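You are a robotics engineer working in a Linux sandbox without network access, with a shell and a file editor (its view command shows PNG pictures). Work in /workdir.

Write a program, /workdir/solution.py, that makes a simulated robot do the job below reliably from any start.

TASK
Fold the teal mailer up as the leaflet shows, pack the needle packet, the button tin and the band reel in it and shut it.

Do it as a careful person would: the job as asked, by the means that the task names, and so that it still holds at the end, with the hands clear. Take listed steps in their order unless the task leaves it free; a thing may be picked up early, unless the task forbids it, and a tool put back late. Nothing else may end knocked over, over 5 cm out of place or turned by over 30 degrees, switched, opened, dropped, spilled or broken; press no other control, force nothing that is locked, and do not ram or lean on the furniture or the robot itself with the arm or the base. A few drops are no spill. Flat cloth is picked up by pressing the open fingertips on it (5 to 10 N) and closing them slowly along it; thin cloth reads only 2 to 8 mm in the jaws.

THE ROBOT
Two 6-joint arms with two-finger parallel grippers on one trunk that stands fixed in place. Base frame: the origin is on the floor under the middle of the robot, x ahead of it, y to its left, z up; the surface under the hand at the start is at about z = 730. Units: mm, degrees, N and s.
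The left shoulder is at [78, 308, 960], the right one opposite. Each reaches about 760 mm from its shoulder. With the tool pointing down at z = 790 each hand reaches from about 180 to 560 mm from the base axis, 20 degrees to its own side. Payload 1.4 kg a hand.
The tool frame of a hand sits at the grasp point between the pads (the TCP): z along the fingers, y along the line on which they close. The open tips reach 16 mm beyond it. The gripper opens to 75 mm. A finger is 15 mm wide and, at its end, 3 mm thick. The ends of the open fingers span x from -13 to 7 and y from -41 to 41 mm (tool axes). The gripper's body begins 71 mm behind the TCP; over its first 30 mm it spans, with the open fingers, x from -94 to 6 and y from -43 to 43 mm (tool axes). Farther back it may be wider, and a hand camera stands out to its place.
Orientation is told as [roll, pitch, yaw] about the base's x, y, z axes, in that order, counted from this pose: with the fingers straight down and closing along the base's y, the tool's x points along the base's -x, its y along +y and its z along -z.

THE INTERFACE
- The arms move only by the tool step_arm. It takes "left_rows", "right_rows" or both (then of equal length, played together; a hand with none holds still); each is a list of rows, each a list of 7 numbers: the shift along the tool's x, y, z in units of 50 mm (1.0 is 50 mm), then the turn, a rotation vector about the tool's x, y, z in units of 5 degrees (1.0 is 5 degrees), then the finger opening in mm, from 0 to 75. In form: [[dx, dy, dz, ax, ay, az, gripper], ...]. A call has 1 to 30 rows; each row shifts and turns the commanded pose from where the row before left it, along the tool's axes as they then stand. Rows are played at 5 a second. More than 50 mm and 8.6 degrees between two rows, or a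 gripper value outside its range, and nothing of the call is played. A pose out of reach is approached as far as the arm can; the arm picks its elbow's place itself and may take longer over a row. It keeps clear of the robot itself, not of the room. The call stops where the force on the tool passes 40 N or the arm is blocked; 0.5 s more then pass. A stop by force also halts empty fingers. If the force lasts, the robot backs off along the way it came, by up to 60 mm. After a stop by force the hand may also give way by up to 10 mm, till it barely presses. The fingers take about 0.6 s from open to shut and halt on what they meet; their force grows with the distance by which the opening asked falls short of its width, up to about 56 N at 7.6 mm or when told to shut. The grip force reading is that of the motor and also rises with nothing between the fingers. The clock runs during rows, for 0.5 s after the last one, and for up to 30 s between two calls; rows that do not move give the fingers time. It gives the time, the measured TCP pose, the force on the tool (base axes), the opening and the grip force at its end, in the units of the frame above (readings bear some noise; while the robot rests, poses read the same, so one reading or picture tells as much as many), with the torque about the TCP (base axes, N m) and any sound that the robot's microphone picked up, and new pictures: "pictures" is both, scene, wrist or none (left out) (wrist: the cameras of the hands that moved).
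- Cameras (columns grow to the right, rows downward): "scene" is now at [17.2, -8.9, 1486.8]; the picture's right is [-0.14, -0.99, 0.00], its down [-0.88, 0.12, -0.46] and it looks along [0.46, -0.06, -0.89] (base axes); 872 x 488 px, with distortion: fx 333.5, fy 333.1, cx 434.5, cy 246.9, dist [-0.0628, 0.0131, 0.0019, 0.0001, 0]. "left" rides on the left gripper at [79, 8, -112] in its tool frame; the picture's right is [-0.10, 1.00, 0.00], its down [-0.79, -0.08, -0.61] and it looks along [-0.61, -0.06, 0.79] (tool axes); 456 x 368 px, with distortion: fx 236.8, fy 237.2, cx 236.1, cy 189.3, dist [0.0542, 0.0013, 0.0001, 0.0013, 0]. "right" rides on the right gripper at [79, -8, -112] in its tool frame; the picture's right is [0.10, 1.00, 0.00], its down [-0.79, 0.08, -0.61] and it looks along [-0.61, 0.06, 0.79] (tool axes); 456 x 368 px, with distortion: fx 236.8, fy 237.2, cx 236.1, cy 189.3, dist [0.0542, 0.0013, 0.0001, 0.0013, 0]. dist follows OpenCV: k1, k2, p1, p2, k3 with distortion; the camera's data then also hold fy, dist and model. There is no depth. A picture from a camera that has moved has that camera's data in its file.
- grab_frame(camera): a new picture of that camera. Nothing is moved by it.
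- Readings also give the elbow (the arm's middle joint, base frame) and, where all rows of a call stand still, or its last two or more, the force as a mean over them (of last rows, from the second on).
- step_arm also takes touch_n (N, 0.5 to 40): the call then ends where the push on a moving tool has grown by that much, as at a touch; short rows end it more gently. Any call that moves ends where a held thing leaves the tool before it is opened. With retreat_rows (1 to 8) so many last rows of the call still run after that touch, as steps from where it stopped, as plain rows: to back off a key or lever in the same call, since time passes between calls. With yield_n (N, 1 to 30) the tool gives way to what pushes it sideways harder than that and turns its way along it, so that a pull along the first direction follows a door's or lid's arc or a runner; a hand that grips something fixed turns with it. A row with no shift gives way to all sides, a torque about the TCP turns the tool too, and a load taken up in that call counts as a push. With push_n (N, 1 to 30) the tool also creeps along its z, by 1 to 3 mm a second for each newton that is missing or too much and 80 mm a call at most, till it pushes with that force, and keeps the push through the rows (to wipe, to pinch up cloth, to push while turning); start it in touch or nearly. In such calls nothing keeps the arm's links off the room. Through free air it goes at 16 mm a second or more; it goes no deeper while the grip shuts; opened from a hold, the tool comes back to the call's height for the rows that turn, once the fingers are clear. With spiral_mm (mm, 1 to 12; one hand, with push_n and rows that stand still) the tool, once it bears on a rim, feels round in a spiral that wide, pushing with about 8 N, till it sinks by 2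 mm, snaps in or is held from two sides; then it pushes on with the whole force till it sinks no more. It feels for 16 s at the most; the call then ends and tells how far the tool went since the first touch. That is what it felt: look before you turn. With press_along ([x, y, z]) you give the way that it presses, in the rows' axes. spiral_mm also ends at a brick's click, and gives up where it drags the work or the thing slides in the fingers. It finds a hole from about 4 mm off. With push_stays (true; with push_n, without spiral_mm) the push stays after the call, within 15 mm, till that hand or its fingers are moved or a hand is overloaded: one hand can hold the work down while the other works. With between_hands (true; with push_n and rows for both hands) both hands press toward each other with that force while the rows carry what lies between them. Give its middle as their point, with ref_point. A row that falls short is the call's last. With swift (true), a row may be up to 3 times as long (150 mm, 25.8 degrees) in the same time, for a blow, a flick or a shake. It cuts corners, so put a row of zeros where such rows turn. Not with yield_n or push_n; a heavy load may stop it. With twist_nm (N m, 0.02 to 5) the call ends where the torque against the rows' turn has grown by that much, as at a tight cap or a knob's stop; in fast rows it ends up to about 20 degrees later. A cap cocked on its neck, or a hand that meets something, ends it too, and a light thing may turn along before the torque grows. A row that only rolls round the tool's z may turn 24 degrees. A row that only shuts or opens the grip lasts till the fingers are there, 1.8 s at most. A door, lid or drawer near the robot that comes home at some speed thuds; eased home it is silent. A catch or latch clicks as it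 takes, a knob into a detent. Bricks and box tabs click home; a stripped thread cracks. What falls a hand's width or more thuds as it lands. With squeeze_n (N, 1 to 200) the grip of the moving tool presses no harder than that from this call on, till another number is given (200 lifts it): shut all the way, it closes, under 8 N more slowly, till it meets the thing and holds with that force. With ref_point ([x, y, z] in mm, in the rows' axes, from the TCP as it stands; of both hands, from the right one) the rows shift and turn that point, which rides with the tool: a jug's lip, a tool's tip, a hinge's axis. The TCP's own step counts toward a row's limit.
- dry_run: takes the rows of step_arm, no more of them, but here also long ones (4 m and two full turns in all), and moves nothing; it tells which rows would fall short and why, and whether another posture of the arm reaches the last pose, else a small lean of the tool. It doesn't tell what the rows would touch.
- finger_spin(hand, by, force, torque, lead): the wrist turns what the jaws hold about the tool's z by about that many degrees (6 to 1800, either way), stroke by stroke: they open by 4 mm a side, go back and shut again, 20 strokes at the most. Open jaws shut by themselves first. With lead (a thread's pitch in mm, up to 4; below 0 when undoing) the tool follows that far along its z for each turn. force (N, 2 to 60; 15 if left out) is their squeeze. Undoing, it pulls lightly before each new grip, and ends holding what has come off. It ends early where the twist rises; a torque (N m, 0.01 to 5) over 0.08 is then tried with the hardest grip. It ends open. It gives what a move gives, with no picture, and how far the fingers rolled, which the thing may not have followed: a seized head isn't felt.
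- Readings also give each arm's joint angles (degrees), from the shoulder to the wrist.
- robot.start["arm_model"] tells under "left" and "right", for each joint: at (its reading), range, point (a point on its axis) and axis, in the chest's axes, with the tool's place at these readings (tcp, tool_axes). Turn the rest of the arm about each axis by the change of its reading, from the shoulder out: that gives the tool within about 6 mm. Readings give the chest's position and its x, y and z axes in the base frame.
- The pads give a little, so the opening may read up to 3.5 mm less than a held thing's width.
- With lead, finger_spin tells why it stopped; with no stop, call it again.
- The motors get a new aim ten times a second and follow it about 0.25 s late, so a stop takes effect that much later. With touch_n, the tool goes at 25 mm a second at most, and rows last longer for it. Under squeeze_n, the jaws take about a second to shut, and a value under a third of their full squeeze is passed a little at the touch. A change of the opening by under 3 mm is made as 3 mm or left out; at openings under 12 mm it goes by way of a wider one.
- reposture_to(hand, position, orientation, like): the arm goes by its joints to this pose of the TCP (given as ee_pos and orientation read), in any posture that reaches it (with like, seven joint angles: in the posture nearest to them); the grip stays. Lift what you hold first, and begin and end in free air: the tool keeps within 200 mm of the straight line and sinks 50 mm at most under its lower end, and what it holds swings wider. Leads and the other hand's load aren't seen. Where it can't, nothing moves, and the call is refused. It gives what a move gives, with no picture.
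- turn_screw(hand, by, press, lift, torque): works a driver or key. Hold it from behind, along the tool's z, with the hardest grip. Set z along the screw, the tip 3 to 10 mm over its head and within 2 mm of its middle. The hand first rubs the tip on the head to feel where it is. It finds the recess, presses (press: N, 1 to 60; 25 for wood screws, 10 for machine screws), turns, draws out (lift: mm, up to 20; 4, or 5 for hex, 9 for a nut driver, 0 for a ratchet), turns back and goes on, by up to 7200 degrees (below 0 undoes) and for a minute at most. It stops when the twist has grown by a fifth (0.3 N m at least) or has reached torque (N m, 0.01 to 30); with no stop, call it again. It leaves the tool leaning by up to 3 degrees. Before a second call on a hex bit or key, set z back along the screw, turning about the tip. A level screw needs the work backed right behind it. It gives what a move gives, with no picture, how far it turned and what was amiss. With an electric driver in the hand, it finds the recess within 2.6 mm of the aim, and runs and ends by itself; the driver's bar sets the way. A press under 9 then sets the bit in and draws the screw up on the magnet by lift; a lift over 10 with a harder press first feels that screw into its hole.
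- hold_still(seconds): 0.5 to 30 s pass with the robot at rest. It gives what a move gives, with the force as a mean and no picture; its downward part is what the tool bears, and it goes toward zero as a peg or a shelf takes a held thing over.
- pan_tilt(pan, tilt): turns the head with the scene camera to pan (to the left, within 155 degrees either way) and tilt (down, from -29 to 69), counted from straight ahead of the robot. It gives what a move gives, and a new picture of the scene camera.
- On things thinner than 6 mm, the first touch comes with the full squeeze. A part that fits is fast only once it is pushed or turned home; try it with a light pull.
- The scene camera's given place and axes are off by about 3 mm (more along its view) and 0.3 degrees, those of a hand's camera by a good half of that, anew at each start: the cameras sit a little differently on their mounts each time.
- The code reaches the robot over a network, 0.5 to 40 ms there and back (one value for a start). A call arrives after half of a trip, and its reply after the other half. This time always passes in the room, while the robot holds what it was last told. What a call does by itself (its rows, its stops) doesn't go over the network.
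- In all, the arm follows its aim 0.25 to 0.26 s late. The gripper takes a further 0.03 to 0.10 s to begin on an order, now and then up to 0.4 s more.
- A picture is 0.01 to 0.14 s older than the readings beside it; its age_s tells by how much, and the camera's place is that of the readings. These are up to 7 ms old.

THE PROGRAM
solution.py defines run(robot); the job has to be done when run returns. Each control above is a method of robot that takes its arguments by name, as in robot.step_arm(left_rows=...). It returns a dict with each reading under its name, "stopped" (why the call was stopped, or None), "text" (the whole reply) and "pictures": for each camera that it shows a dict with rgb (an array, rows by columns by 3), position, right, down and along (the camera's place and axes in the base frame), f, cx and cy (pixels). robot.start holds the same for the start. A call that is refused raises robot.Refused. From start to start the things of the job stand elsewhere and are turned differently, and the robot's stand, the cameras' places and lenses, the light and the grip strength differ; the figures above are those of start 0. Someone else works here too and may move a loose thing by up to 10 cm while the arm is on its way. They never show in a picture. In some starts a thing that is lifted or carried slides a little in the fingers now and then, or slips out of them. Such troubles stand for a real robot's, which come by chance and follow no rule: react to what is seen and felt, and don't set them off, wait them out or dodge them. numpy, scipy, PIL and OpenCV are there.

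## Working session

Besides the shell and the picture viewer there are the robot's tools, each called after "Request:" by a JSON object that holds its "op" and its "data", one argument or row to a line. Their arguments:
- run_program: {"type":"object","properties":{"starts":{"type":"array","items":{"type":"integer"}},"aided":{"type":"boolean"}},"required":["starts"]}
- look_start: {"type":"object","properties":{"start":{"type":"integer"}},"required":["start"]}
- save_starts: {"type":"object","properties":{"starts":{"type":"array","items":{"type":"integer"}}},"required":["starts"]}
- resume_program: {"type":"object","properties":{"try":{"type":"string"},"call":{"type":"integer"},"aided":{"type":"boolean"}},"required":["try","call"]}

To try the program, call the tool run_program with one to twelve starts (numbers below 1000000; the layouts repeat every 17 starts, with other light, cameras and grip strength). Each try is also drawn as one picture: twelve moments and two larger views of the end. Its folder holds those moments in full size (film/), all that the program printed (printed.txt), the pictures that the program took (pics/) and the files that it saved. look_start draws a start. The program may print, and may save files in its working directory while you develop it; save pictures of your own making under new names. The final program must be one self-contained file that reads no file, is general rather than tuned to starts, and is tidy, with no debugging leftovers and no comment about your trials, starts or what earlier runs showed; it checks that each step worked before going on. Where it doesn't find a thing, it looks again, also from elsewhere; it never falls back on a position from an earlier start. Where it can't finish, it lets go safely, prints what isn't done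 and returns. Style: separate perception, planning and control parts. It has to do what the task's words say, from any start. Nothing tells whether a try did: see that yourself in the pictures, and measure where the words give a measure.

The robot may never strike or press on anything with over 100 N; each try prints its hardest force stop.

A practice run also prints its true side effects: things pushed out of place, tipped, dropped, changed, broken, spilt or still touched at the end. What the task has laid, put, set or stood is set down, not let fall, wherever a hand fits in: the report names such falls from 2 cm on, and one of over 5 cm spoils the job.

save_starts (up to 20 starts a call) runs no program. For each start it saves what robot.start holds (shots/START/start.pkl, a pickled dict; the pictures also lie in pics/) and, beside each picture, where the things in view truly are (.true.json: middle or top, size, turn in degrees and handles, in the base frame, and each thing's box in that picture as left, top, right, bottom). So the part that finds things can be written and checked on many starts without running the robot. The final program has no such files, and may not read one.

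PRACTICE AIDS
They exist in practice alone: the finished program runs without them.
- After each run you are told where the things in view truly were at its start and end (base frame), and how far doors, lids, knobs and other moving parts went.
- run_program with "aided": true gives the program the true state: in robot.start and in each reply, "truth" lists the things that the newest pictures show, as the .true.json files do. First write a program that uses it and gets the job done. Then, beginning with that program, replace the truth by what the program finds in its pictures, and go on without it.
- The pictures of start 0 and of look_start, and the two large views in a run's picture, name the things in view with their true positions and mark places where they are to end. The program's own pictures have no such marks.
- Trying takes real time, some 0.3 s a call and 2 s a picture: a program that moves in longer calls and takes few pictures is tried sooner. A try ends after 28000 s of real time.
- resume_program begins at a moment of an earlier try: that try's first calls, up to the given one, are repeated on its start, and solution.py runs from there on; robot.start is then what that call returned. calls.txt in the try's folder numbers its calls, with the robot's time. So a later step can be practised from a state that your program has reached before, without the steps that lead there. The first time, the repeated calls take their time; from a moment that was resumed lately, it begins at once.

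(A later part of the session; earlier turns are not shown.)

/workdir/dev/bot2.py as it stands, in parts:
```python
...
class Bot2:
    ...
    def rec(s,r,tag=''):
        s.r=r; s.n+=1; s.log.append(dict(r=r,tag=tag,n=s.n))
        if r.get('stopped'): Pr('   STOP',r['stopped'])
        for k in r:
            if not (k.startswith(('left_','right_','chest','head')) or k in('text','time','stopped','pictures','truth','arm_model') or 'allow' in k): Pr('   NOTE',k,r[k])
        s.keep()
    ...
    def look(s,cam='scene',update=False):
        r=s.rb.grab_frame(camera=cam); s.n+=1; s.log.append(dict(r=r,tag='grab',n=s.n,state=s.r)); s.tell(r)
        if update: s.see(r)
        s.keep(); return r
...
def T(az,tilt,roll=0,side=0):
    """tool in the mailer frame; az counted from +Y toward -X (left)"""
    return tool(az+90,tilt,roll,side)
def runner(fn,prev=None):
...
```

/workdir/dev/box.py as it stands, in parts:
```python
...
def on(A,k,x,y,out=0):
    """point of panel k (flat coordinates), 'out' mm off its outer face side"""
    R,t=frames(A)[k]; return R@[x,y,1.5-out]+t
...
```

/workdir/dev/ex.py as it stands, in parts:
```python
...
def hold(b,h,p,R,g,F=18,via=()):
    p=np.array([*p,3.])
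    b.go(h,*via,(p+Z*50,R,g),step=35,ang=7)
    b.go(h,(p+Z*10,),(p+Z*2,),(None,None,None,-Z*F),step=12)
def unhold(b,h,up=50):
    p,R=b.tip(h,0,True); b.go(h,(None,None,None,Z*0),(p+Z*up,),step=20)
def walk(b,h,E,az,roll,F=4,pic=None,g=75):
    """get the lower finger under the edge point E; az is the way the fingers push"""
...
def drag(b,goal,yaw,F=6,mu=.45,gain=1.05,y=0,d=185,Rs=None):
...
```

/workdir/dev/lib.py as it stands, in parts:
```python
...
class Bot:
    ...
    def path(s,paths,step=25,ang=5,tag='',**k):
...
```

```bash
cd /workdir; ls; ls dev runs; cat solution.py; cat dev/ex.py
```

```text
dev
pics
runs
shots
solution.py
start0
dev:
__pycache__
bot2.py
box.py
cam.py
coll.py
ex.py
fit0.py
fit1.py
lib.py
outl.py
scan.py
sheet.py
stub.py
top.py

runs:
002_start14
003_start0
004_start14
004_start31
005_start14
006_start14
007_start14
008_start14
009_start14
010_start14
011_start14
012_start14
013_start14
014_start14
015_start14
016_start14
017_start14
018_start14
019_start14
020_start14
021_start14
022_start14
023_start14
024_start14
import sys; sys.path.insert(0,'/workdir/dev')
from ex import *
def main(b):
    b.A={}
    drag(b,(340,20),-115)
    b.go("right",([190,100,120],T(50,20,20),75),([110,230,100],T(70,15,70),75),step=35,ang=7)
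    hold(b,'left',(-10,5),T(-80,35),70,22)
    f=walk(b,'right',(76.5,234),90,90,F=3.5,pic='wrist')
    go=lambda *W,**k: b.go('right',*W,f=f,**k)
    def P(a): return on({'B':a},'B',np.interp(a,[0,16,60,90],[66,60,55,55]),np.interp(a,[90,140],[230,224]),np.interp(a,[0,16,60,90],[3,6,5,2]))
    def R(a): return T(np.interp(a,[0,45,140],[90,90,112]),np.interp(a,[0,15,45,90,140],[45,55,58,55,50]),90-a*.9)
    def sweep(seq): go(*[(P(a),R(a),np.interp(a,[0,45,90],[75,60,50]),Z*0) for a in seq],step=25,ang=12,pic='both',A=lambda u:{'B':np.interp(u,[0,1],[seq[0],seq[-1]])}); b.A={'B':seq[-1]}
    for seq in ((4,8,12,16),(20,25,30,35),(40,45,50,55)): sweep(seq)
    unhold(b,'left',30); b.go('left',([-172,0,50],T(-70,38)))
    hold(b,'left',(-178,0),T(-75,38),72,20)
    for seq in ((60,65,70,75,80),(90,100,110),(120,130,140),(143,)): sweep(seq)
    b.rec(b.rb.hold_still(seconds=15))
    sweep((130,120,110,100,90,80)); go(([150,86,190],None,60),pic='both'); b.look()
run=runner(main)
from bot2 import *
from box import on
X,Y,Z=np.eye(3)
def other(h): return 'left' if h=='right' else 'right'
def Rx(a): return rv2R([a,0,0])
def Ry(a): return rv2R([0,a,0])
def walkR(az,t,pitch,yaw,roll):
    R=T(az,t,roll); d=T(az,90)[:,2]; x=R[:,0]
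    R=rv2R(np.cross(x,[0,0,-1.])*pitch)@R
    return rv2R(np.cross(x,d)*yaw)@R
def hold(b,h,p,R,g,F=18,via=()):
    p=np.array([*p,3.])
    b.go(h,*via,(p+Z*50,R,g),step=35,ang=7)
    b.go(h,(p+Z*10,),(p+Z*2,),(None,None,None,-Z*F),step=12)
def unhold(b,h,up=50):
    p,R=b.tip(h,0,True); b.go(h,(None,None,None,Z*0),(p+Z*up,),step=20)
def walk(b,h,E,az,roll,F=4,pic=None,g=75):
    """get the lower finger under the edge point E; az is the way the fingers push"""
    W=lambda t,p,y: walkR(az,t,p,y,roll); d=T(az,90)[:,2]; f=-int(np.sign(W(15,0,0)[2,1])); E=np.array([*E,0.])
    go=lambda *W,**k: b.go(h,*W,f=f,**k)
    go((E-d*12+Z*40,W(12,0,-8),g),step=30,ang=7)
    go((E-d*10+Z*8,),(E-d*10,None,None,-Z),step=8)
    go((E-d,None,None,d-Z),(None,None,None,d*F-Z),step=4)
    go((None,None,None,d*F),(E-d+Z*7,),step=2,pic=pic)
    go((None,W(12,22,-8)),(None,W(12,22,12)),(None,W(35,22,12)),pic=pic)
    go((E+d*8+Z*7,W(45,10,5),None,d*2),step=4,pic=pic)
    return f
def stub(b): return getattr(b.rb,'stub',0)==1
def drag(b,goal,yaw,F=6,mu=.45,gain=1.05,y=0,d=185,Rs=None):
    da=yaw-b.m['yaw']; Q=Rz(gain*da); t=gain*b.M.T@(np.array([*goal,730.])-b.c); u=X; c=np.array([0,y,3.])
    P={'left':c-u*d,'right':c+u*d}; R=Rs or {'left':b.M.T@tool(-30,20),'right':b.M.T@tool(85,15)}
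    b.move({h:[(P[h]+Z*50,R[h],0)] for h in P},step=35,ang=7)
    b.move({h:[(P[h]+Z*8,),(P[h]+Z,),(None,None,None,-Z*F)] for h in P},step=12)
    P1={h:Q@P[h]+t for h in P}; n=int(max(np.linalg.norm(P1[h]-P[h]) for h in P)/10)+1
    Fh={h:unit(P1[h]-P[h])*mu*(F+2) for h in P}
    b.move({h:[(None,None,None,Fh[h]-Z*F)]+[(Rz(gain*da*i/n)@P[h]+t*i/n+Z,) for i in range(1,n+1)] for h in P},step=30)
    for i in range(0):
        for h in P:
            e=(P1[h]-b.tip(h)[0])*[1,1,0]; Fh[h]=Fh[h]+e*.2
        b.move({h:[(None,None,None,Fh[h]-Z*F)] for h in P})
    b.move({h:[(None,None,None,-Z*F),(None,None,None,Z*0),(P1[h]+Z*40,)] for h in P},step=20)
    if stub(b): m=mailer(b.rb.r); m['centre']=[*goal,731]; m['yaw']=yaw
    b.look('scene',True); Pr('  now',b.m['centre'],b.m['yaw'])
```

```bash
cd /workdir; cat dev/lib.py dev/bot2.py dev/box.py dev/scan.py
```

```text
import numpy as np, pickle, cv2, time
from scipy.spatial.transform import Rotation as Rot
np.set_printoptions(precision=1,suppress=True,linewidth=200)
R0=np.diag([-1.,1,-1])
def Rof(o): return Rot.from_euler('xyz',o,degrees=True).as_matrix()@R0
def rpy(R): return Rot.from_matrix(R@R0).as_euler('xyz',degrees=True)
def rv2R(v): return Rot.from_rotvec(np.asarray(v,float),degrees=True).as_matrix()
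def R2rv(R): return Rot.from_matrix(R).as_rotvec(degrees=True)
def Rz(a): return rv2R([0,0,a])
def unit(v): v=np.asarray(v,float); return v/np.linalg.norm(v)
def frame(z,x):
    z=unit(z); x=np.asarray(x,float); x=unit(x-z*(x@z)); return np.stack([x,np.cross(z,x),z],1)
J=[0,1,3,4,5,6]
class Kin:
    def __init__(s,start,h):
        m=start['arm_model'][h]; c=np.array([0,0,960.])
        s.at=np.array(m['at'])[J]; s.rng=np.array(m['range'])[J]; s.pt=np.array(m['point'])[J]+c
        s.ax=np.array([unit(a) for a in np.array(m['axis'])[J]])
        s.tcp=np.array(m['tcp'])+c; s.R=Rot.from_matrix(np.array(m['tool_axes']).T).as_matrix()
    def chain(s,q):
        R=np.eye(3);t=np.zeros(3);P=[];A=[]
        for i in range(6):
            P.append(R@s.pt[i]+t);A.append(R@s.ax[i])
            Q=cv2.Rodrigues(s.ax[i]*np.radians(q[i]-s.at[i]))[0]
            t=t+R@(s.pt[i]-Q@s.pt[i]); R=R@Q
        return R@s.tcp+t,R@s.R,np.array(P),np.array(A)
    def fk(s,q): return s.chain(q)[:2]
    def jac(s,q):
        p,R,P,A=s.chain(q); return np.vstack([np.cross(A,p-P).T*np.pi/180,A.T])
    def ik(s,p,R,q0=None,clip=True):
        q=np.array(s.at if q0 is None else q0,float)
        for it in range(60):
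            p1,R1,P,A=s.chain(q); Jm=np.vstack([np.cross(A,p1-P).T*np.pi/180,A.T*3])
            e=np.r_[p-p1,3*R2rv(R@R1.T)]
            if np.abs(e).max()<0.02: break
            d=np.linalg.solve(Jm.T@Jm+1e-3*np.eye(6),Jm.T@e); d*=min(1,20/np.abs(d).max()); q+=d
            if clip: q=np.clip(q,s.rng[:,0],s.rng[:,1])
        return q,np.linalg.norm(e)
def rows_between(p,R,q,S,g,n):
    rv=R2rv(R.T@S)
    return [[*((R@rv2R(rv*i/n)).T@(q-p)/n/50),*(rv/n/5),g] for i in range(n)]
class Bot:
    def __init__(s,robot,cmd=None):
        s.rb=robot; s.r=robot.start; s.log=[]
        s.cmd=cmd or {h:s.pose(h) for h in ('left','right')}
        s.g={h:float(np.clip(s.r[h+'_opening'],0,75)) for h in ('left','right')}
        s.n=0
    def pose(s,h): return np.array(s.r[h+'_ee_pos']),Rof(s.r[h+'_orientation'])
    def q(s,h): return np.array(s.r[h+'_joint angles'])[J]
    def rec(s,r,tag=''):
        s.r=r; s.n+=1; s.log.append(dict(r=r,cmd=dict(s.cmd),tag=tag))
        if r.get('stopped'): Pr('   STOP',r['stopped'])
        for k in r:
            if 'sound' in k or 'heard' in k or 'short' in k: Pr('   NOTE',k,r[k])
    def path(s,paths,step=25,ang=5,tag='',**k):
        rows={}
        for h,W in paths.items():
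            p,R=s.cmd[h]; rows[h]=[]
            for w in W:
                q,S=np.array(w[0],float),w[1]; g=w[2] if len(w)>2 and w[2] is not None else s.g[h]
                n=int(max(1,np.ceil(np.linalg.norm(q-p)/step-1e-6),np.ceil(np.linalg.norm(R2rv(R.T@S))/ang-1e-6)))
                rows[h]+=rows_between(p,R,q,S,g,n); p,R=q,S; s.g[h]=g
            s.cmd[h]=(p,R)
        N=max(map(len,rows.values()))
        for h in rows: rows[h]+=[[0]*6+[s.g[h]]]*(N-len(rows[h]))
        pic=k.pop('pictures',None)
        for i in range(0,N,30):
            kk=dict(k)
            if pic and i+30>=N: kk['pictures']=pic
            r=s.rb.step_arm(**{h+'_rows':[[float(x) for x in w] for w in rows[h][i:i+30]] for h in rows},**kk); s.rec(r,tag)
            if r['stopped']:
                for h in rows: s.cmd[h]=s.pose(h)
                break
        return r
    def go(s,h,p,R=None,g=None,**k):
        return s.path({h:[(p,s.cmd[h][1] if R is None else R,g)]},**k)
    def show(s,h,tag=''):
        p,R=s.pose(h); c,C=s.cmd[h]
        Pr(f'#{s.n} {s.r["time"]:.1f} {tag} {h} p',p,'p-cmd',p-c,'rot',R2rv(R@C.T),'F',s.r[h+'_wrist_force'],'open',s.r[h+'_opening'],'q',s.q(h))
    def grab(s,cam):
        r=s.rb.grab_frame(camera=cam); s.n+=1; s.log.append(dict(r=r,cmd=dict(s.cmd),tag='grab',state=s.r)); return r
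    def save(s,name='log.pkl'): pickle.dump(dict(start=s.rb.start,log=s.log),open(name,'wb'))
def angles(r):
    return {t['name'][12:]:t['now'] for t in r.get('truth',[]) if 'now' in t and 'mailer' in t['name']}
def mailer(r):
    for t in r.get('truth',[]):
        if t['name']=='teal mailer': return t
import builtins
_f=[None]
def Pr(*a):
    if _f[0] is None: _f[0]=open('out.txt','w')
    builtins.print(*a,file=_f[0],flush=True)

def tool(az,tilt,roll=0,side=0):
    """fingers point toward azimuth az, tilt from straight down"""
    return Rz(az)@rv2R([0,-tilt,0])@rv2R([side,0,0])@R0@Rz(roll)
from lib import *
from coll import *
import box
OFF={'left':([-0.31,0.61,0.29,-2.15,1.62,0.78],[-8.15,-4.37,1.67],[-0.5,-0.5,-5]),'right':([0.71,0.87,-0.35,-1.35,1.36,-0.8],[-2.44,-0.69,3.25],[1,1.5,-1.5])}
LAG=np.array([.17,.66,.35,.2,.3,.3])
KP=np.array([80,80,80,10,10,10.])
HH=('left','right')
SH={'front wall':'F','back wall':'B','lid':'Lid','tuck flap':'Tk','left front ear':'lfe','right front ear':'rfe','left back ear':'lbe','right back ear':'rbe','left outer wall':'lo','right outer wall':'ro','left wall top':'lt','right wall top':'rt','left inner wall':'li','right inner wall':'ri','left lid wing':'lw','right lid wing':'rw'}
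class Bot2:
    def __init__(s,robot,prev=None):
        s.rb=robot; s.r=robot.start; s.log=[]; s.n=0; s.states={}
        if prev:
            run,n=prev; s.states=pickle.load(open(f'/workdir/runs/{run}/states.pkl','rb')); s.__dict__.update(s.states[n]); s.states={k:v for k,v in s.states.items() if k<=n}
            s.qc=dict(s.qc); s.qt=dict(s.qt); s.sg=dict(s.sg); s.g=dict(s.g); s.F=dict(s.F)
        else:
            s.K={h:Kin(robot.start,h) for h in HH}
            s.qc={h:s.qm(h) for h in HH}; s.qt=dict(s.qc); s.sg={h:np.zeros(6) for h in HH}; s.g={h:75. for h in HH}; s.F={h:np.zeros(3) for h in HH}; s.see(s.r)
    def see(s,r):
        m=mailer(r)
        if m: s.M=Rz(m['yaw']); s.c=np.array([*m['centre'][:2],730.]); s.m=m
    def qm(s,h): return s.K[h].ik(np.array(s.r[h+'_ee_pos']),Rof(s.r[h+'_orientation']),np.array(s.r[h+'_joint angles'])[J],False)[0]
    def true(s,h,q):
        o=OFF[h]; p,R=s.K[h].fk(q+o[0]); return p+o[1]+R@o[2],R
    def inv(s,h,p,R,q0):
        o=OFF[h]; q,e=s.K[h].ik(p-o[1]-R@o[2],R,q0+o[0],False); q=q-o[0]; K=s.K[h]
        if e>1 or (q<K.rng[:,0]+2).any() or (q>K.rng[:,1]-2).any(): raise ValueError(f'unreachable {h} {p} {q} {e}')
        return q
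    def tipoff(s,h,f,g=None):
        return np.array([0,f*((s.g[h] if g is None else g)/2+1),16.])
    def tip(s,h,f=0,target=False):
        p,R=s.true(h,s.qt[h] if target else s.qm(h)); return s.M.T@(p+R@s.tipoff(h,f)-s.c),s.M.T@R
    def rec(s,r,tag=''):
        s.r=r; s.n+=1; s.log.append(dict(r=r,tag=tag,n=s.n))
        if r.get('stopped'): Pr('   STOP',r['stopped'])
        for k in r:
            if not (k.startswith(('left_','right_','chest','head')) or k in('text','time','stopped','pictures','truth','arm_model') or 'allow' in k): Pr('   NOTE',k,r[k])
        s.keep()
    def keep(s):
        s.states[s.n]={k:(dict(v) if isinstance(v,dict) else v) for k,v in s.__dict__.items() if k in('K','qc','qt','sg','g','F','M','c','m','n')}
    def move(s,paths,step=20,ang=5,f=None,**k):
        """paths: hand -> [(tip in mailer frame, R in mailer frame, opening)]; f: hand -> finger (-1,0,1) the tip refers to"""
        Q={}
        for h,W in paths.items():
            ff=(f or {}).get(h,0); p,R=s.tip(h,ff,True); q=s.qt[h]; Q[h]=[]; g0=s.g[h]; F0=s.F[h]
            for w in W:
                p1=np.array(w[0],float) if w[0] is not None else p; R1=w[1] if len(w)>1 and w[1] is not None else R; g=w[2] if len(w)>2 and w[2] is not None else g0; F1=np.array(w[3],float) if len(w)>3 else F0
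                rv=R2rv(R.T@R1); n=int(max(1,np.ceil(np.linalg.norm(p1-p)/step-1e-3),np.ceil(np.linalg.norm(rv)/min(ang,7)-1e-3),np.ceil(abs(g-g0)/15) if ff else 1,np.ceil(np.linalg.norm(F1-F0)/1.5-1e-3)))
                for i in range(1,n+1):
                    gi=g0+(g-g0)*i/n if ff else g
                    Ri=s.M@R@rv2R(rv*i/n); pi=s.c+s.M@(p+(p1-p)*i/n)-Ri@s.tipoff(h,ff,gi)
                    q=s.inv(h,pi,Ri,q); Q[h].append((q,gi,F0+(F1-F0)*i/n,Ri@s.tipoff(h,ff,gi)))
                p,R,g0,F0=p1,R1,g,F1
        N=max(map(len,Q.values()))
        for h in Q: Q[h]+=[Q[h][-1]]*(N-len(Q[h]))
        pic=k.pop('pic',None)
        cl=[]
        for i in range(N):
            Sp={h:spheres(s.K[h],h,*(Q[h][i][:2] if h in Q else (s.qt[h],s.g[h]))) for h in HH}
            cl.append([*np.min([body_clear(*Sp[h]) for h in Q],0),arms_clear(Sp['left'],Sp['right'])[0]])
        cl=np.array(cl)
        A=k.pop('A',getattr(s,'A',None))
        if A is not None and getattr(s.rb,'stub',0)==1:
            worst={}
            for i in range(N):
                Ai=A(i/max(1,N-1)) if callable(A) else A
                for h in HH:
                    C,r=spheres(s.K[h],h,*(Q[h][i][:2] if h in Q else (s.qt[h],s.g[h]))); C=(C-s.c)@s.M
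                    far=np.ones(len(r),bool); far[[13,14,15,21,22,23]]=False
                    for kk,v in {**box.clear(Ai,C[far],r[far]),'table':(C[far,2]-r[far]).min()}.items():
                        if v<min(8,worst.get(h[0]+':'+kk,(99,))[0]): worst[h[0]+':'+kk]=(round(v),i)
            if worst: Pr('   near before',s.n+1,N,worst)
        if getattr(s.rb,'stub',0)==1:
            for h in Q:
                qq=np.array([x[0] for x in Q[h]]); mg=np.minimum(qq-s.K[h].rng[:,0],s.K[h].rng[:,1]-qq).min(0)
                if mg.min()<8: Pr('   joint before',s.n+1,h,mg.argmin()+1,mg.min().round())
        if (cl.min(0)<[10,20,10,5]).any(): Pr('   tight before',s.n+1,cl.min(0),cl.argmin(0),N)
        for i in range(0,N,30):
            rows={}
            for h in Q:
                rows[h]=[]
                for q,g,F,lev in Q[h][i:i+30]:
                    s.sg[h]=np.clip(s.sg[h]+(q-s.qt[h])/0.15,-1,1); qc=q+LAG*s.sg[h]+np.degrees(s.jt(h,q,lev).T@(s.M@F)/KP); s.F[h]=F
                    p,R=s.K[h].fk(s.qc[h]); p1,R1=s.K[h].fk(qc)
                    rows[h].append([float(x) for x in(*(R.T@(p1-p)/50),*(R2rv(R.T@R1)/5),g)]); s.qc[h]=qc; s.qt[h]=q; s.g[h]=g
            kk=dict(k)
            if pic and i+30>=N: kk['pictures']=pic
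            r=s.rb.step_arm(**{h+'_rows':rows[h] for h in rows},**kk); s.rec(r)
            bad=[h for h in Q if r['stopped'] or any(x.startswith(h+' hand') for x in r)]
            for h in bad: s.qc[h]=s.qm(h); s.qt[h]=s.qm(h); s.sg[h]=np.zeros(6); s.F[h]=np.zeros(3); s.keep()
            if bad and not r['stopped']: raise ValueError('short')
            if bad: break
        for h in Q: s.show(h,(f or {}).get(h,0))
        if pic: s.tell(r)
        return r
    def jt(s,h,q,lev):
        Jm=s.K[h].jac(q); return (Jm[:3]*180/np.pi+np.cross(Jm[3:].T,lev).T)/1000
    def force(s,h,f=0):
        q=s.qm(h); Jt=s.jt(h,q,s.true(h,q)[1]@s.tipoff(h,f)); W=1/(np.radians(LAG+.15)*KP)
        return s.M.T@np.linalg.lstsq(Jt.T*W[:,None],np.radians(s.qc[h]-q)*KP*W,rcond=None)[0]
    def go(s,h,*W,f=0,**k): return s.move({h:list(W)},f={h:f},**k)
    def show(s,h,f=0):
        p,R=s.tip(h,f); t,T=s.tip(h,f,True)
        Pr(f'#{s.n} {h[0]} tip',p,'err',p-t,'F',s.force(h,f),'o',s.r[h+'_opening'])
    def tell(s,r):
        m=mailer(r); d=''
        if m: d=f"{s.M.T@(m['centre']-s.c)} {m['yaw']-s.m['yaw']} tilt {m['tilt']}"
        Pr('     ',d,' '.join(f'{SH[k]}={v:.0f}' for k,v in sorted(angles(r).items()) if abs(v)>.9))
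    def look(s,cam='scene',update=False):
        r=s.rb.grab_frame(camera=cam); s.n+=1; s.log.append(dict(r=r,tag='grab',n=s.n,state=s.r)); s.tell(r)
        if update: s.see(r)
        s.keep(); return r
    def save(s):
        pickle.dump(dict(start=s.rb.start,log=s.log),open('log.pkl','wb')); pickle.dump(s.states,open('states.pkl','wb'))
def T(az,tilt,roll=0,side=0):
    """tool in the mailer frame; az counted from +Y toward -X (left)"""
    return tool(az+90,tilt,roll,side)
def runner(fn,prev=None):
    def run(robot):
        b=Bot2(robot,prev)
        try: fn(b)
        except Exception:
            import traceback; Pr(traceback.format_exc()[-700:])
        finally: b.save()
    return run
from lib import *
from scipy.spatial import cKDTree
def mir(P): return [(-x,y) for x,y in P[::-1]]
def sym(P): return P+mir(P)
EAR=[(90,57),(135,57),(139,61),(139,98.5),(113,113),(90,114.5)]
WING=[(82,119.5),(95,122.5),(105,128.5),(120,143),(134.5,163),(134.5,196),(82,214.5)]
# name: parent, hinge point, outward direction, outline
PAN={'base':(None,(0,0),(1,0),sym([(93,-54),(93,54)])),
 'F':('base',(0,-54),(0,-1),sym([(90,-117),(90,-54)])),'B':('base',(0,54),(0,1),sym([(90,54),(90,117)])),
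 'Lid':('B',(0,117),(0,1),sym([(82,117),(82,221.5)])),'Tk':('Lid',(0,221.5),(0,1),sym([(76.5,221.5),(76.5,255),(74,265),(68,272.5),(58,276.5),(50,277)]))}
for n,s in(('r',1),('l',-1)):
    m=lambda P:[(s*x,y) for x,y in P]
    PAN[n+'fe']=('F',(90*s,0),(s,0),m([(x,-y) for x,y in EAR])); PAN[n+'be']=('B',(90*s,0),(s,0),m(EAR)); PAN[n+'w']=('Lid',(82*s,0),(s,0),m(WING))
    PAN[n+'o']=('base',(93*s,0),(s,0),m([(93,-54.3),(156,-54.3),(156,54.3),(93,54.3)]))
    PAN[n+'t']=(n+'o',(156*s,0),(s,0),m([(156,-50.5),(163,-50.5),(163,50.5),(156,50.5)]))
    PAN[n+'i']=(n+'t',(163*s,0),(s,0),m([(163,-50.5),(222.3,-47.5),(222.3,47.5),(163,50.5)]))
def fill(P,d=3):
    P=np.array(P,np.float32); lo,hi=P.min(0),P.max(0)
    G=[(x,y) for x in np.arange(lo[0],hi[0],d) for y in np.arange(lo[1],hi[1],d) if cv2.pointPolygonTest(P,(float(x),float(y)),False)>0]
    for a,b in zip(P,np.roll(P,1,0)): G+=list(np.linspace(a,b,int(np.linalg.norm(a-b)/d)+2))
    return np.c_[np.array(G),np.full(len(G),1.5)]
TREE={k:cKDTree(fill(v[3])) for k,v in PAN.items()}
def frames(A):
    T={}
    for k,(par,p,d,_) in PAN.items():
        if par is None: T[k]=(np.eye(3),np.zeros(3)); continue
        Q=rv2R(np.cross([*d,0],[0,0,1])*A.get(k,0)); p=np.array([*p,1.5]); R,t=T[par]; T[k]=(R@Q,t+R@(p-Q@p))
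    return T
def on(A,k,x,y,out=0):
    """point of panel k (flat coordinates), 'out' mm off its outer face side"""
    R,t=frames(A)[k]; return R@[x,y,1.5-out]+t
def clear(A,C,r):
    return {k:(TREE[k].query((C-t)@R)[0]-r-1.5).min() for k,(R,t) in frames(A).items()}
from ex import *
import json,itertools
from stub import Stub
def mk(pose):
    st=pickle.load(open('/workdir/shots/14/start.pkl','rb')); st['truth']=json.load(open('/workdir/shots/14/pics/000_scene.true.json'))['things']
    b=Bot2(Stub(st)); b.M=Rz(pose[2]); b.c=np.array([*pose[:2],730.]); return b
FAR=np.ones(len(spheres(mk((0,0,0)).K['left'],'left',np.zeros(6))[1]),bool); FAR[[13,14,15,21,22,23]]=False
def solve(b,h,tip,R,g=0,f=0):
    Rw=b.M@R; p=b.c+b.M@np.array(tip,float)-Rw@b.tipoff(h,f,g); sy=300 if h=='left' else -300
    w=p+Rw@[-44,0,-167]; q0=np.array([np.degrees(np.arctan2(w[1]-sy,w[0]-60))*(-1 if h=='left' else 1),30,70,30,90,0.])
    return b.K[h].ik(p,Rw,q0,False)
def margins(b,h,tip,R,g=0,f=0,A={},oth=None,skip=()):
    q,e=solve(b,h,tip,R,g,f); K=b.K[h]
    if e>1: return {'ik':-99}
    m={'j%d'%(i+1):v*1.5 for i,v in enumerate(np.minimum(q-K.rng[:,0],K.rng[:,1]-q))}; m['ext']=(q[2]-25)*1.
    C,r=spheres(K,h,q,g); a=body_clear(C,r); m.update(plat=a[0]-8,sh=a[1]-15,pole=a[2])
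    if oth is not None: m['arm']=arms_clear((C,r),oth)[0]-4
    Cm=(C-b.c)@b.M; m['table']=(Cm[FAR,2]-r[FAR]).min()*1.5
    for k,v in box.clear(A,Cm[FAR],r[FAR]).items():
        if k not in skip: m[k]=v*1.5
    return m
def sph(b,h,tip,R,g=0,f=0): return spheres(b.K[h],h,solve(b,h,tip,R,g,f)[0],g)
def scan(b,h,cases,az,tilt,roll,n=6,**k):
    """cases: [(tip,A,opening,finger)]"""
    out=[]
    for a,t,r in itertools.product(az,tilt,roll):
        worst=(999,)
        for i,(tip,A,g,f) in enumerate(cases):
            m=margins(b,h,tip,T(a,t,r),g,f,A,**k); kk=min(m,key=m.get); worst=min(worst,(round(m[kk]),kk,i))
            if worst[0]<-15: break
        out.append((worst,(a,t,r)))
    out.sort(key=lambda x:-x[0][0]); print('; '.join(f'{o[1]} {o[0][0]} {o[0][1]}@{o[0][2]}' for o in out[:n]))
```

View /workdir/start0/pics/000_scene.png

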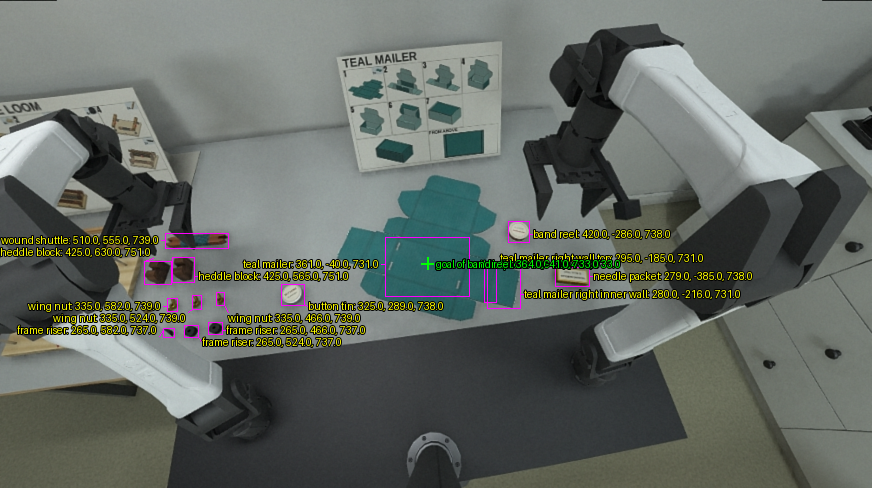

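```bash
cd /workdir; cat dev/coll.py dev/stub.py dev/sheet.py dev/cam.py; cat runs/024_start14/out.txt | tail -40; ls runs/024_start14; nproc; free -g
```

```text
from lib import *
def spheres(K,h,q,g=0):
    """(centres, radii) that roughly fill the arm from the elbow on"""
    p,R,P,A=K.chain(q); S=[]
    T=[(x,y,-80,12) for x in(-80,-44,-6) for y in(-31,31)]+[(-44,0,z,31) for z in(-95,-125,-155,-185)]+[(79,8 if h=='left' else -8,-112,17),(50,0,-112,8),(20,0,-112,8)]
    for f in(-1,1):
        T+=[(x,f*(g/2+r),z,r) for x,z,r in((0,12,3),(-2,-4,4),(-16,-6,3),(-2,-25,7),(-30,-25,6),(-4,-52,11),(-45,-50,11),(-86,-62,11))]
    S=[(*(p+R@t[:3]),t[3]) for t in T]
    w=p+R@[-44,0,-167]; fw=unit(P[4]-w); up=np.cross(A[3],fw); up*=np.sign(up@(P[3]-w))
    S+=[(*(w+fw*45),31),(*(w+fw*68),31),(*(w+fw*50+up*40),28)]+[(*(P[3]+A[3]*a),33) for a in(-15,15)]
    d=unit(P[3]-P[2]); 
    S+=[(*(P[2]+(P[3]-P[2])*u),38) for u in(.2,.4,.6,.8)]
    S=np.array(S); return S[:,:3],S[:,3]
def body_clear(C,r,x0=165,z0=845):
    d=np.stack([C[:,0]-x0,C[:,2]-z0],1); a=np.linalg.norm(np.maximum(d,0),axis=1)+np.minimum(d.max(1),0)-r
    b=np.where(C[:,2]<1010,np.hypot(C[:,0]-60,np.abs(C[:,1])-300)-r-45,999); b[-4:]=999
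    c=np.hypot(C[:,0],C[:,1])-r-40
    return a.min(),b.min(),c.min()
def arms_clear(A,B):
    D=np.linalg.norm(A[0][:,None]-B[0][None],axis=2)-A[1][:,None]-B[1][None]
    return D.min(),np.unravel_index(D.argmin(),D.shape)
import sys,os; sys.path.insert(0,'/workdir/dev'); sys.path.insert(0,'/workdir')
from lib import *
import json
class Stub:
    """kinematics only: checks rows and reach before a real try"""
    stub=1
    class Refused(Exception): pass
    def __init__(s,start):
        s.start=start; s.r={k:v for k,v in start.items() if k!='pictures'}; s.r['pictures']={}
        s.c={h:(np.array(start[h+'_ee_pos']),Rof(start[h+'_orientation'])) for h in('left','right')}; s.n=0
    def step_arm(s,**k):
        r=dict(s.r); s.n+=1
        for h in s.c:
            p,R=s.c[h]
            for w in k.get(h+'_rows',[]):
                w=np.array(w)
                if np.linalg.norm(w[:3])>1 or np.linalg.norm(w[3:6])*5>8.6 or not 0<=w[6]<=75: raise s.Refused(f'call {s.n} {h} {w}')
                p=p+R@w[:3]*50; R=R@rv2R(w[3:6]*5); r[h+'_opening']=w[6]
            s.c[h]=(p,R); r[h+'_ee_pos']=list(p); r[h+'_orientation']=list(rpy(R))
        s.r=r; return r
    def grab_frame(s,**k): return s.r
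    hold_still=grab_frame
if __name__=='__main__':
    a=sys.argv[1]
    if ':' in a:
        run,n=a.split(':'); import glob; run=glob.glob(f'/workdir/runs/{run}*')[-1]; L=pickle.load(open(run+'/log.pkl','rb'))
        e=[e for e in L['log'] if e['n']==int(n)][0]; st={**e.get('state',{}),**e['r']}
    else:
        st=pickle.load(open(f'/workdir/shots/{int(a)%17}/start.pkl','rb')); st['truth']=json.load(open(f'/workdir/shots/{int(a)%17}/pics/000_scene.true.json'))['things']
    os.makedirs('/tmp/stub',exist_ok=True); os.chdir('/tmp/stub')
    import solution; solution.run(Stub(st))
    for l in open('out.txt'):
        if not l.startswith(('#','      ')): print(l.rstrip()[:150])
        elif l.startswith('#'): last=l
    print('last',last)
import sys,pickle,glob,numpy as np,cv2
from PIL import Image
run=sorted(glob.glob(f'/workdir/runs/{sys.argv[1]}*'))[-1]; L=pickle.load(open(run+'/log.pkl','rb'))
sel=[int(a) for a in sys.argv[3:]]; cams=sys.argv[2]; ims=[]
for e in L['log']:
    if sel and e['n'] not in sel: continue
    for c,p in e['r'].get('pictures',{}).items():
        if c[0] not in cams: continue
        im=p['rgb']
        if c=='scene': im=cv2.resize(im[110:390,265:612],(456,368),interpolation=cv2.INTER_CUBIC)
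        else: im=im[::-1,::-1]
        im=(255*(im/255)**.7).astype(np.uint8).copy(); cv2.putText(im,f"{e['n']}{c[0]}",(4,20),0,.7,(255,255,0),2); ims.append(im)
ims=ims[-12:]
w=min(4,len(ims))
while len(ims)%w: ims.append(ims[0]*0)
Image.fromarray(np.vstack([np.hstack(ims[i:i+w]) for i in range(0,len(ims),w)])).save('/tmp/a.png')
import numpy as np, cv2, json, pickle
def proj(p,P):
    P=np.asarray(P,float); d=P-np.asarray(p['position'])
    z=d@np.asarray(p['along']); x=d@np.asarray(p['right'])/z; y=d@np.asarray(p['down'])/z
    k1,k2,p1,p2,k3=p['dist']; r2=x*x+y*y; k=1+k1*r2+k2*r2**2+k3*r2**3
    xd=x*k+2*p1*x*y+p2*(r2+2*x*x); yd=y*k+p1*(r2+2*y*y)+2*p2*x*y
    return np.stack([p['f']*xd+p['cx'],p['fy']*yd+p['cy']],-1)
def rect(p,c,yaw,x0,x1,y0,y1,s,z=732):
    a=np.radians(yaw); X,Y=np.meshgrid(np.arange(x0,x1,1/s),np.arange(y1,y0,-1/s))
    P=np.stack([c[0]+np.cos(a)*X-np.sin(a)*Y,c[1]+np.sin(a)*X+np.cos(a)*Y,np.full_like(X,z)],-1)
    uv=proj(p,P).astype(np.float32)
    return cv2.remap(p['rgb'],uv[...,0],uv[...,1],cv2.INTER_CUBIC)
#1 l tip [-185.6   -2.2   49.7] err [-0.6 -2.2 -3.3] F [ 0.1 -0.  -0.6] o 0.0
#1 r tip [187.   -1.7  53.4] err [ 2.  -1.7  0.4] F [-0.4  0.1  0.2] o 0.0
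#2 l tip [-185.8   -2.6    4.4] err [-0.8 -2.6  0.4] F [ 0.5  0.7 -9.3] o 0.0
#2 r tip [186.2  -1.9   2.9] err [ 1.2 -1.9 -1.1] F [-0.6  0.  -8.5] o 0.0
#3 l tip [-206.6   41.     4.6] err [-4.   8.5  0.6] F [-1.   1.8 -5.1] o 0.0
#3 r tip [ 142.9 -109.4    5.2] err [ 2.5 -3.   1.2] F [-1.2 -2.9 -5.2] o 0.0
#4 l tip [-205.7   32.3   42.1] err [-3.1 -0.2 -0.9] F [ 0.1 -1.1  4.4] o 0.0
#4 r tip [ 140.7 -105.7   42.9] err [ 0.3  0.6 -0.1] F [ 0.5 -0.2  4.3] o 0.0
      [-22.5 -21.6   2. ] -18.0 tilt 0 
  now [353.0, 12.0, 732.0] -112.0
#6 r tip [109.7 228.8 101.2] err [-0.3 -1.2  1.2] F [ 0.6 -0.3  1.8] o 75.0
#7 l tip [-9.2  3.8 53.1] err [ 0.8 -1.2  0.1] F [ 0.1 -0.2  0.1] o 70.0
#8 l tip [-12.1  -0.9   1.9] err [-2.1 -5.9 -3.1] F [  1.1   0.2 -23.5] o 70.0
#9 r tip [ 91.2 228.8  34.9] err [ 2.7 -5.2 -5.1] F [0.3 0.3 4.4] o 75.0
#10 r tip [ 87.9 232.1  -2.5] err [ 1.4 -1.9 -2.5] F [-0.9 -0.2 -5.6] o 75.0
^^^^^^^^^^^^^
  File "/workdir/dev/bot2.py", line 100, in go
    def go(s,h,*W,f=0,**k): return s.move({h:list(W)},f={h:f},**k)
                                   ~~~~~~^^^^^^^^^^^^^^^^^^^^^^^^^
  File "/workdir/dev/bot2.py", line 51, in move
    q=s.inv(h,pi,Ri,q); Q[h].append((q,gi,F0+(F1-F0)*i/n,Ri@s.tipoff(h,ff,gi)))
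  File "/workdir/dev/bot2.py", line 26, in inv
    if e>1 or (q<K.rng[:,0]+2).any() or (q>K.rng[:,1]-2).any(): raise ValueError(f'unreachable {h} {p} {q} {e}')
                                                                ^^^^^^^^^^^^^^^^^^^^^^^^^^^^^^^^^^^^^^^^^^^^^^^^
ValueError: unreachable right [ 549.2 -114.2  753.7] [14.3 79.5 28.1 67.2 78.2 30.3] 2.0481982073927916

calls.txt
film
film.png
log.pkl
out.txt
pics
printed.txt
solution.py
states.pkl
2
               total        used        free      shared  buff/cache   available
Mem:               3           0           3           0           0           3
Swap:              0           0           0
```

```bash
cd /workdir; cat > solution.py <<'E'
import sys; sys.path.insert(0,'/workdir/dev')
from ex import *
def main(b):
    b.A={}
    drag(b,(335,-5),-121)
    b.go("right",([190,100,120],T(50,20,20),75),([110,230,100],T(70,15,70),75),step=35,ang=7)
    hold(b,'left',(-10,5),T(-80,35),70,22)
    f=walk(b,'right',(76.5,234),90,90,F=3.5,pic='wrist')
    go=lambda *W,**k: b.go('right',*W,f=f,**k)
    def P(a): return on({'B':a},'B',np.interp(a,[0,16,60,90],[66,60,55,55]),np.interp(a,[90,140],[230,224]),np.interp(a,[0,16,60,90],[3,6,5,2]))
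    def R(a): return T(np.interp(a,[0,45,90,143],[90,90,120,120]),np.interp(a,[0,15,45,100,143],[45,55,58,55,40]),np.interp(a,[0,45,100,143],[90,55,40,55]))
    def sweep(seq): go(*[(P(a),R(a),np.interp(a,[0,45,90],[75,65,60]),Z*0) for a in seq],step=25,ang=12,pic='both',A=lambda u:{'B':np.interp(u,[0,1],[seq[0],seq[-1]])}); b.A={'B':seq[-1]}
    for seq in ((4,8,12,16),(20,25,30,35),(40,45,50,55)): sweep(seq)
    unhold(b,'left',30); b.go('left',([-172,0,50],T(-70,38)))
    hold(b,'left',(-178,0),T(-75,38),72,20)
    for seq in ((60,65,70,75,80),(90,100,110),(120,130,140),(143,)): sweep(seq)
    b.rec(b.rb.hold_still(seconds=15))
    sweep((130,120,110,100,90,80)); go(([150,86,190],None,60),pic='both'); b.look()
run=runner(main,('024_start14',5))
E
cat runs/024_start14/calls.txt | head -8; python3 dev/stub.py 024:5
```

```text
1 3.2 s step_arm
2 5.5 s step_arm
3 9.1 s step_arm
4 11.4 s step_arm
5 11.4 s grab_frame
6 15.1 s step_arm
7 17.9 s step_arm
8 22.4 s step_arm
   NOTE taken
   NOTE taken
   NOTE taken
   NOTE taken
  now [335, -5, 731] -121
   NOTE taken
   NOTE taken
   NOTE taken
   NOTE taken
   NOTE taken
   NOTE taken
   NOTE taken
   NOTE taken
   NOTE taken
   NOTE taken
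   NOTE taken
   near before 22 4 {'r:Tk': (7, 2)}
   NOTE taken
   NOTE taken
   NOTE taken
   NOTE taken
   NOTE taken
   near before 27 5 {'r:Tk': (8, 0)}
   NOTE taken
   NOTE taken
   near before 29 6 {'l:lw': (4, 2)}
   NOTE taken
   NOTE taken
   NOTE taken
   near before 32 12 {'l:lw': (4, 1), 'r:Tk': (8, 0)}
   NOTE taken
   NOTE taken
last #33 r tip [153.1  84.7 187.5] err [ 3.1 -1.3 -2.5] F [-0.3 -0.1  0.2] o 60.0
```

```bash
cd /workdir; sed -i "s/'truth','arm_model')/'truth','arm_model','taken')/" dev/bot2.py; sed -i "s/T(-75,38),72,20/T(-80,45),72,20/" solution.py; python3 dev/stub.py 024:5
```

```text
  now [335, -5, 731] -121
   near before 22 4 {'r:Tk': (7, 2)}
   near before 27 5 {'r:Tk': (8, 0)}
   near before 32 12 {'r:Tk': (8, 0)}
last #33 r tip [153.1  84.7 187.5] err [ 3.1 -1.3 -2.5] F [-0.3 -0.1  0.2] o 60.0
```

Request:
{"op": "resume_program", "data": {
  "try": "024_start14",
  "call": 5,
  "aided": true
}}

```text
start 14: the program ran to its end; ended at 83 s after 29 calls; force stops 0; side effects: parcel left inner is still touched; picture: runs/025_start14/film.png
truly, at the start (base frame, mm): teal mailer middle [373.0, -12.0, 731.0], turned -94.0 degrees; needle packet middle [395.0, -305.0, 738.0], turned -67.0 degrees; teal mailer inside top [377.0, -13.0, 733.0], turned -94.0 degrees; button tin middle [302.0, 300.0, 738.0], turned -44.0 degrees; band reel middle [483.0, -226.0, 738.0], turned -127.0 degrees; teal mailer left front ear middle [298.0, 108.0, 731.0], turned to -0.0 degrees (shut 90.0, open 0.0); teal mailer left outer wall middle [382.0, 112.0, 731.0], turned to -0.0 degrees (shut 90.0, open 0.0); teal mailer front wall middle [288.0, -6.0, 731.0], turned to 0.0 degrees (shut 90.0, open 0.0); teal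 mailer left wall top middle [385.0, 147.0, 731.0], turned to 0.0 degrees (shut 90.0, open 0.0); teal mailer left inner wall middle [388.0, 181.0, 731.0], turned to 0.0 degrees (shut 90.0, open 0.0); teal mailer left back ear middle [465.0, 95.0, 731.0], turned to 0.0 degrees (shut 90.0, open 0.0); teal mailer back wall middle [458.0, -19.0, 731.0], turned to -0.0 degrees (shut 90.0, open 0.0); teal mailer right front ear middle [280.0, -119.0, 731.0], turned to -0.0 degrees (shut 90.0, open 0.0); teal mailer right outer wall middle [363.0, -137.0, 731.0], turned to -0.0 degrees (shut 90.0, open 0.0); teal mailer left lid wing middle [550.0, 79.0, 731.0], turned to 0.0 degrees (shut 90.0, open 0.0); teal mailer lid middle [542.0, -26.0, 731.0], turned to -0.0 degrees (shut 90.0, open 0.0)
truly, at the end (base frame, mm): teal mailer middle [340.0, -7.0, 732.0], turned -120.0 degrees; needle packet middle [395.0, -305.0, 738.0], turned -67.0 degrees; teal mailer inside top [343.0, -9.0, 733.0], turned -120.0 degrees; button tin middle [302.0, 300.0, 738.0], turned -44.0 degrees; band reel middle [483.0, -229.0, 738.0], turned -124.0 degrees; teal mailer left inner wall middle [437.0, 161.0, 731.0], turned to 0.7 degrees (shut 90.0, open 0.0); teal mailer left wall top middle [420.0, 132.0, 731.0], turned to -0.6 degrees (shut 90.0, open 0.0); teal mailer left outer wall middle [402.0, 101.0, 731.0], turned to -0.0 degrees (shut 90.0, open 0.0); teal mailer left front ear middle [324.0, 134.0, 732.0], turned to 0.0 degrees (shut 90.0, open 0.0); teal mailer left back ear middle [470.0, 50.0, 732.0], turned to 0.0 degrees (shut 90.0, open 0.0); teal mailer left lid wing middle [539.0, -1.0, 732.0], turned to 0.0 degrees (shut 90.0, open 0.0); teal mailer front wall middle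 [266.0, 36.0, 732.0], turned to 0.1 degrees (shut 90.0, open 0.0); teal mailer back wall middle [414.0, -50.0, 732.0], turned to -0.0 degrees (shut 90.0, open 0.0); teal mailer right back ear middle [356.0, -147.0, 732.0], turned to 0.0 degrees (shut 90.0, open 0.0); teal mailer right wall top middle [260.0, -145.0, 732.0], turned to -0.1 degrees (shut 90.0, open 0.0); teal mailer right inner wall middle [243.0, -175.0, 732.0], turned to 0.1 degrees (shut 90.0, open 0.0)
truly, parts that move: teal mailer left front ear turns from 90 (shut) to 0 (open) degrees: -0 at the start, -0 to -0 on the way, 0 at the end; teal mailer left outer wall turns from 90 (shut) to 0 (open) degrees: -0 at the start, -0 to 0.1 on the way, -0 at the end; teal mailer front wall turns from 90 (shut) to 0 (open) degrees: 0 at the start, 0 to 0.1 on the way, 0.1 at the end; teal mailer left wall top turns from 90 (shut) to 0 (open) degrees: 0 at the start, -0.6 to 0 on the way, -0.6 at the end; teal mailer left inner wall turns from 90 (shut) to 0 (open) degrees: 0 at the start, 0 to 0.7 on the way, 0.7 at the end; teal mailer left back ear turns from 90 (shut) to 0 (open) degrees: 0 at the start, 0 to 0 on the way, 0 at the end; teal mailer back wall turns from 90 (shut) to 0 (open) degrees: -0 at the start, -0 to -0 on the way, -0 at the end; teal mailer right front ear turns from 90 (shut) to 0 (open) degrees: -0 at the start, -0 to -0 on the way, 0 at the end
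```

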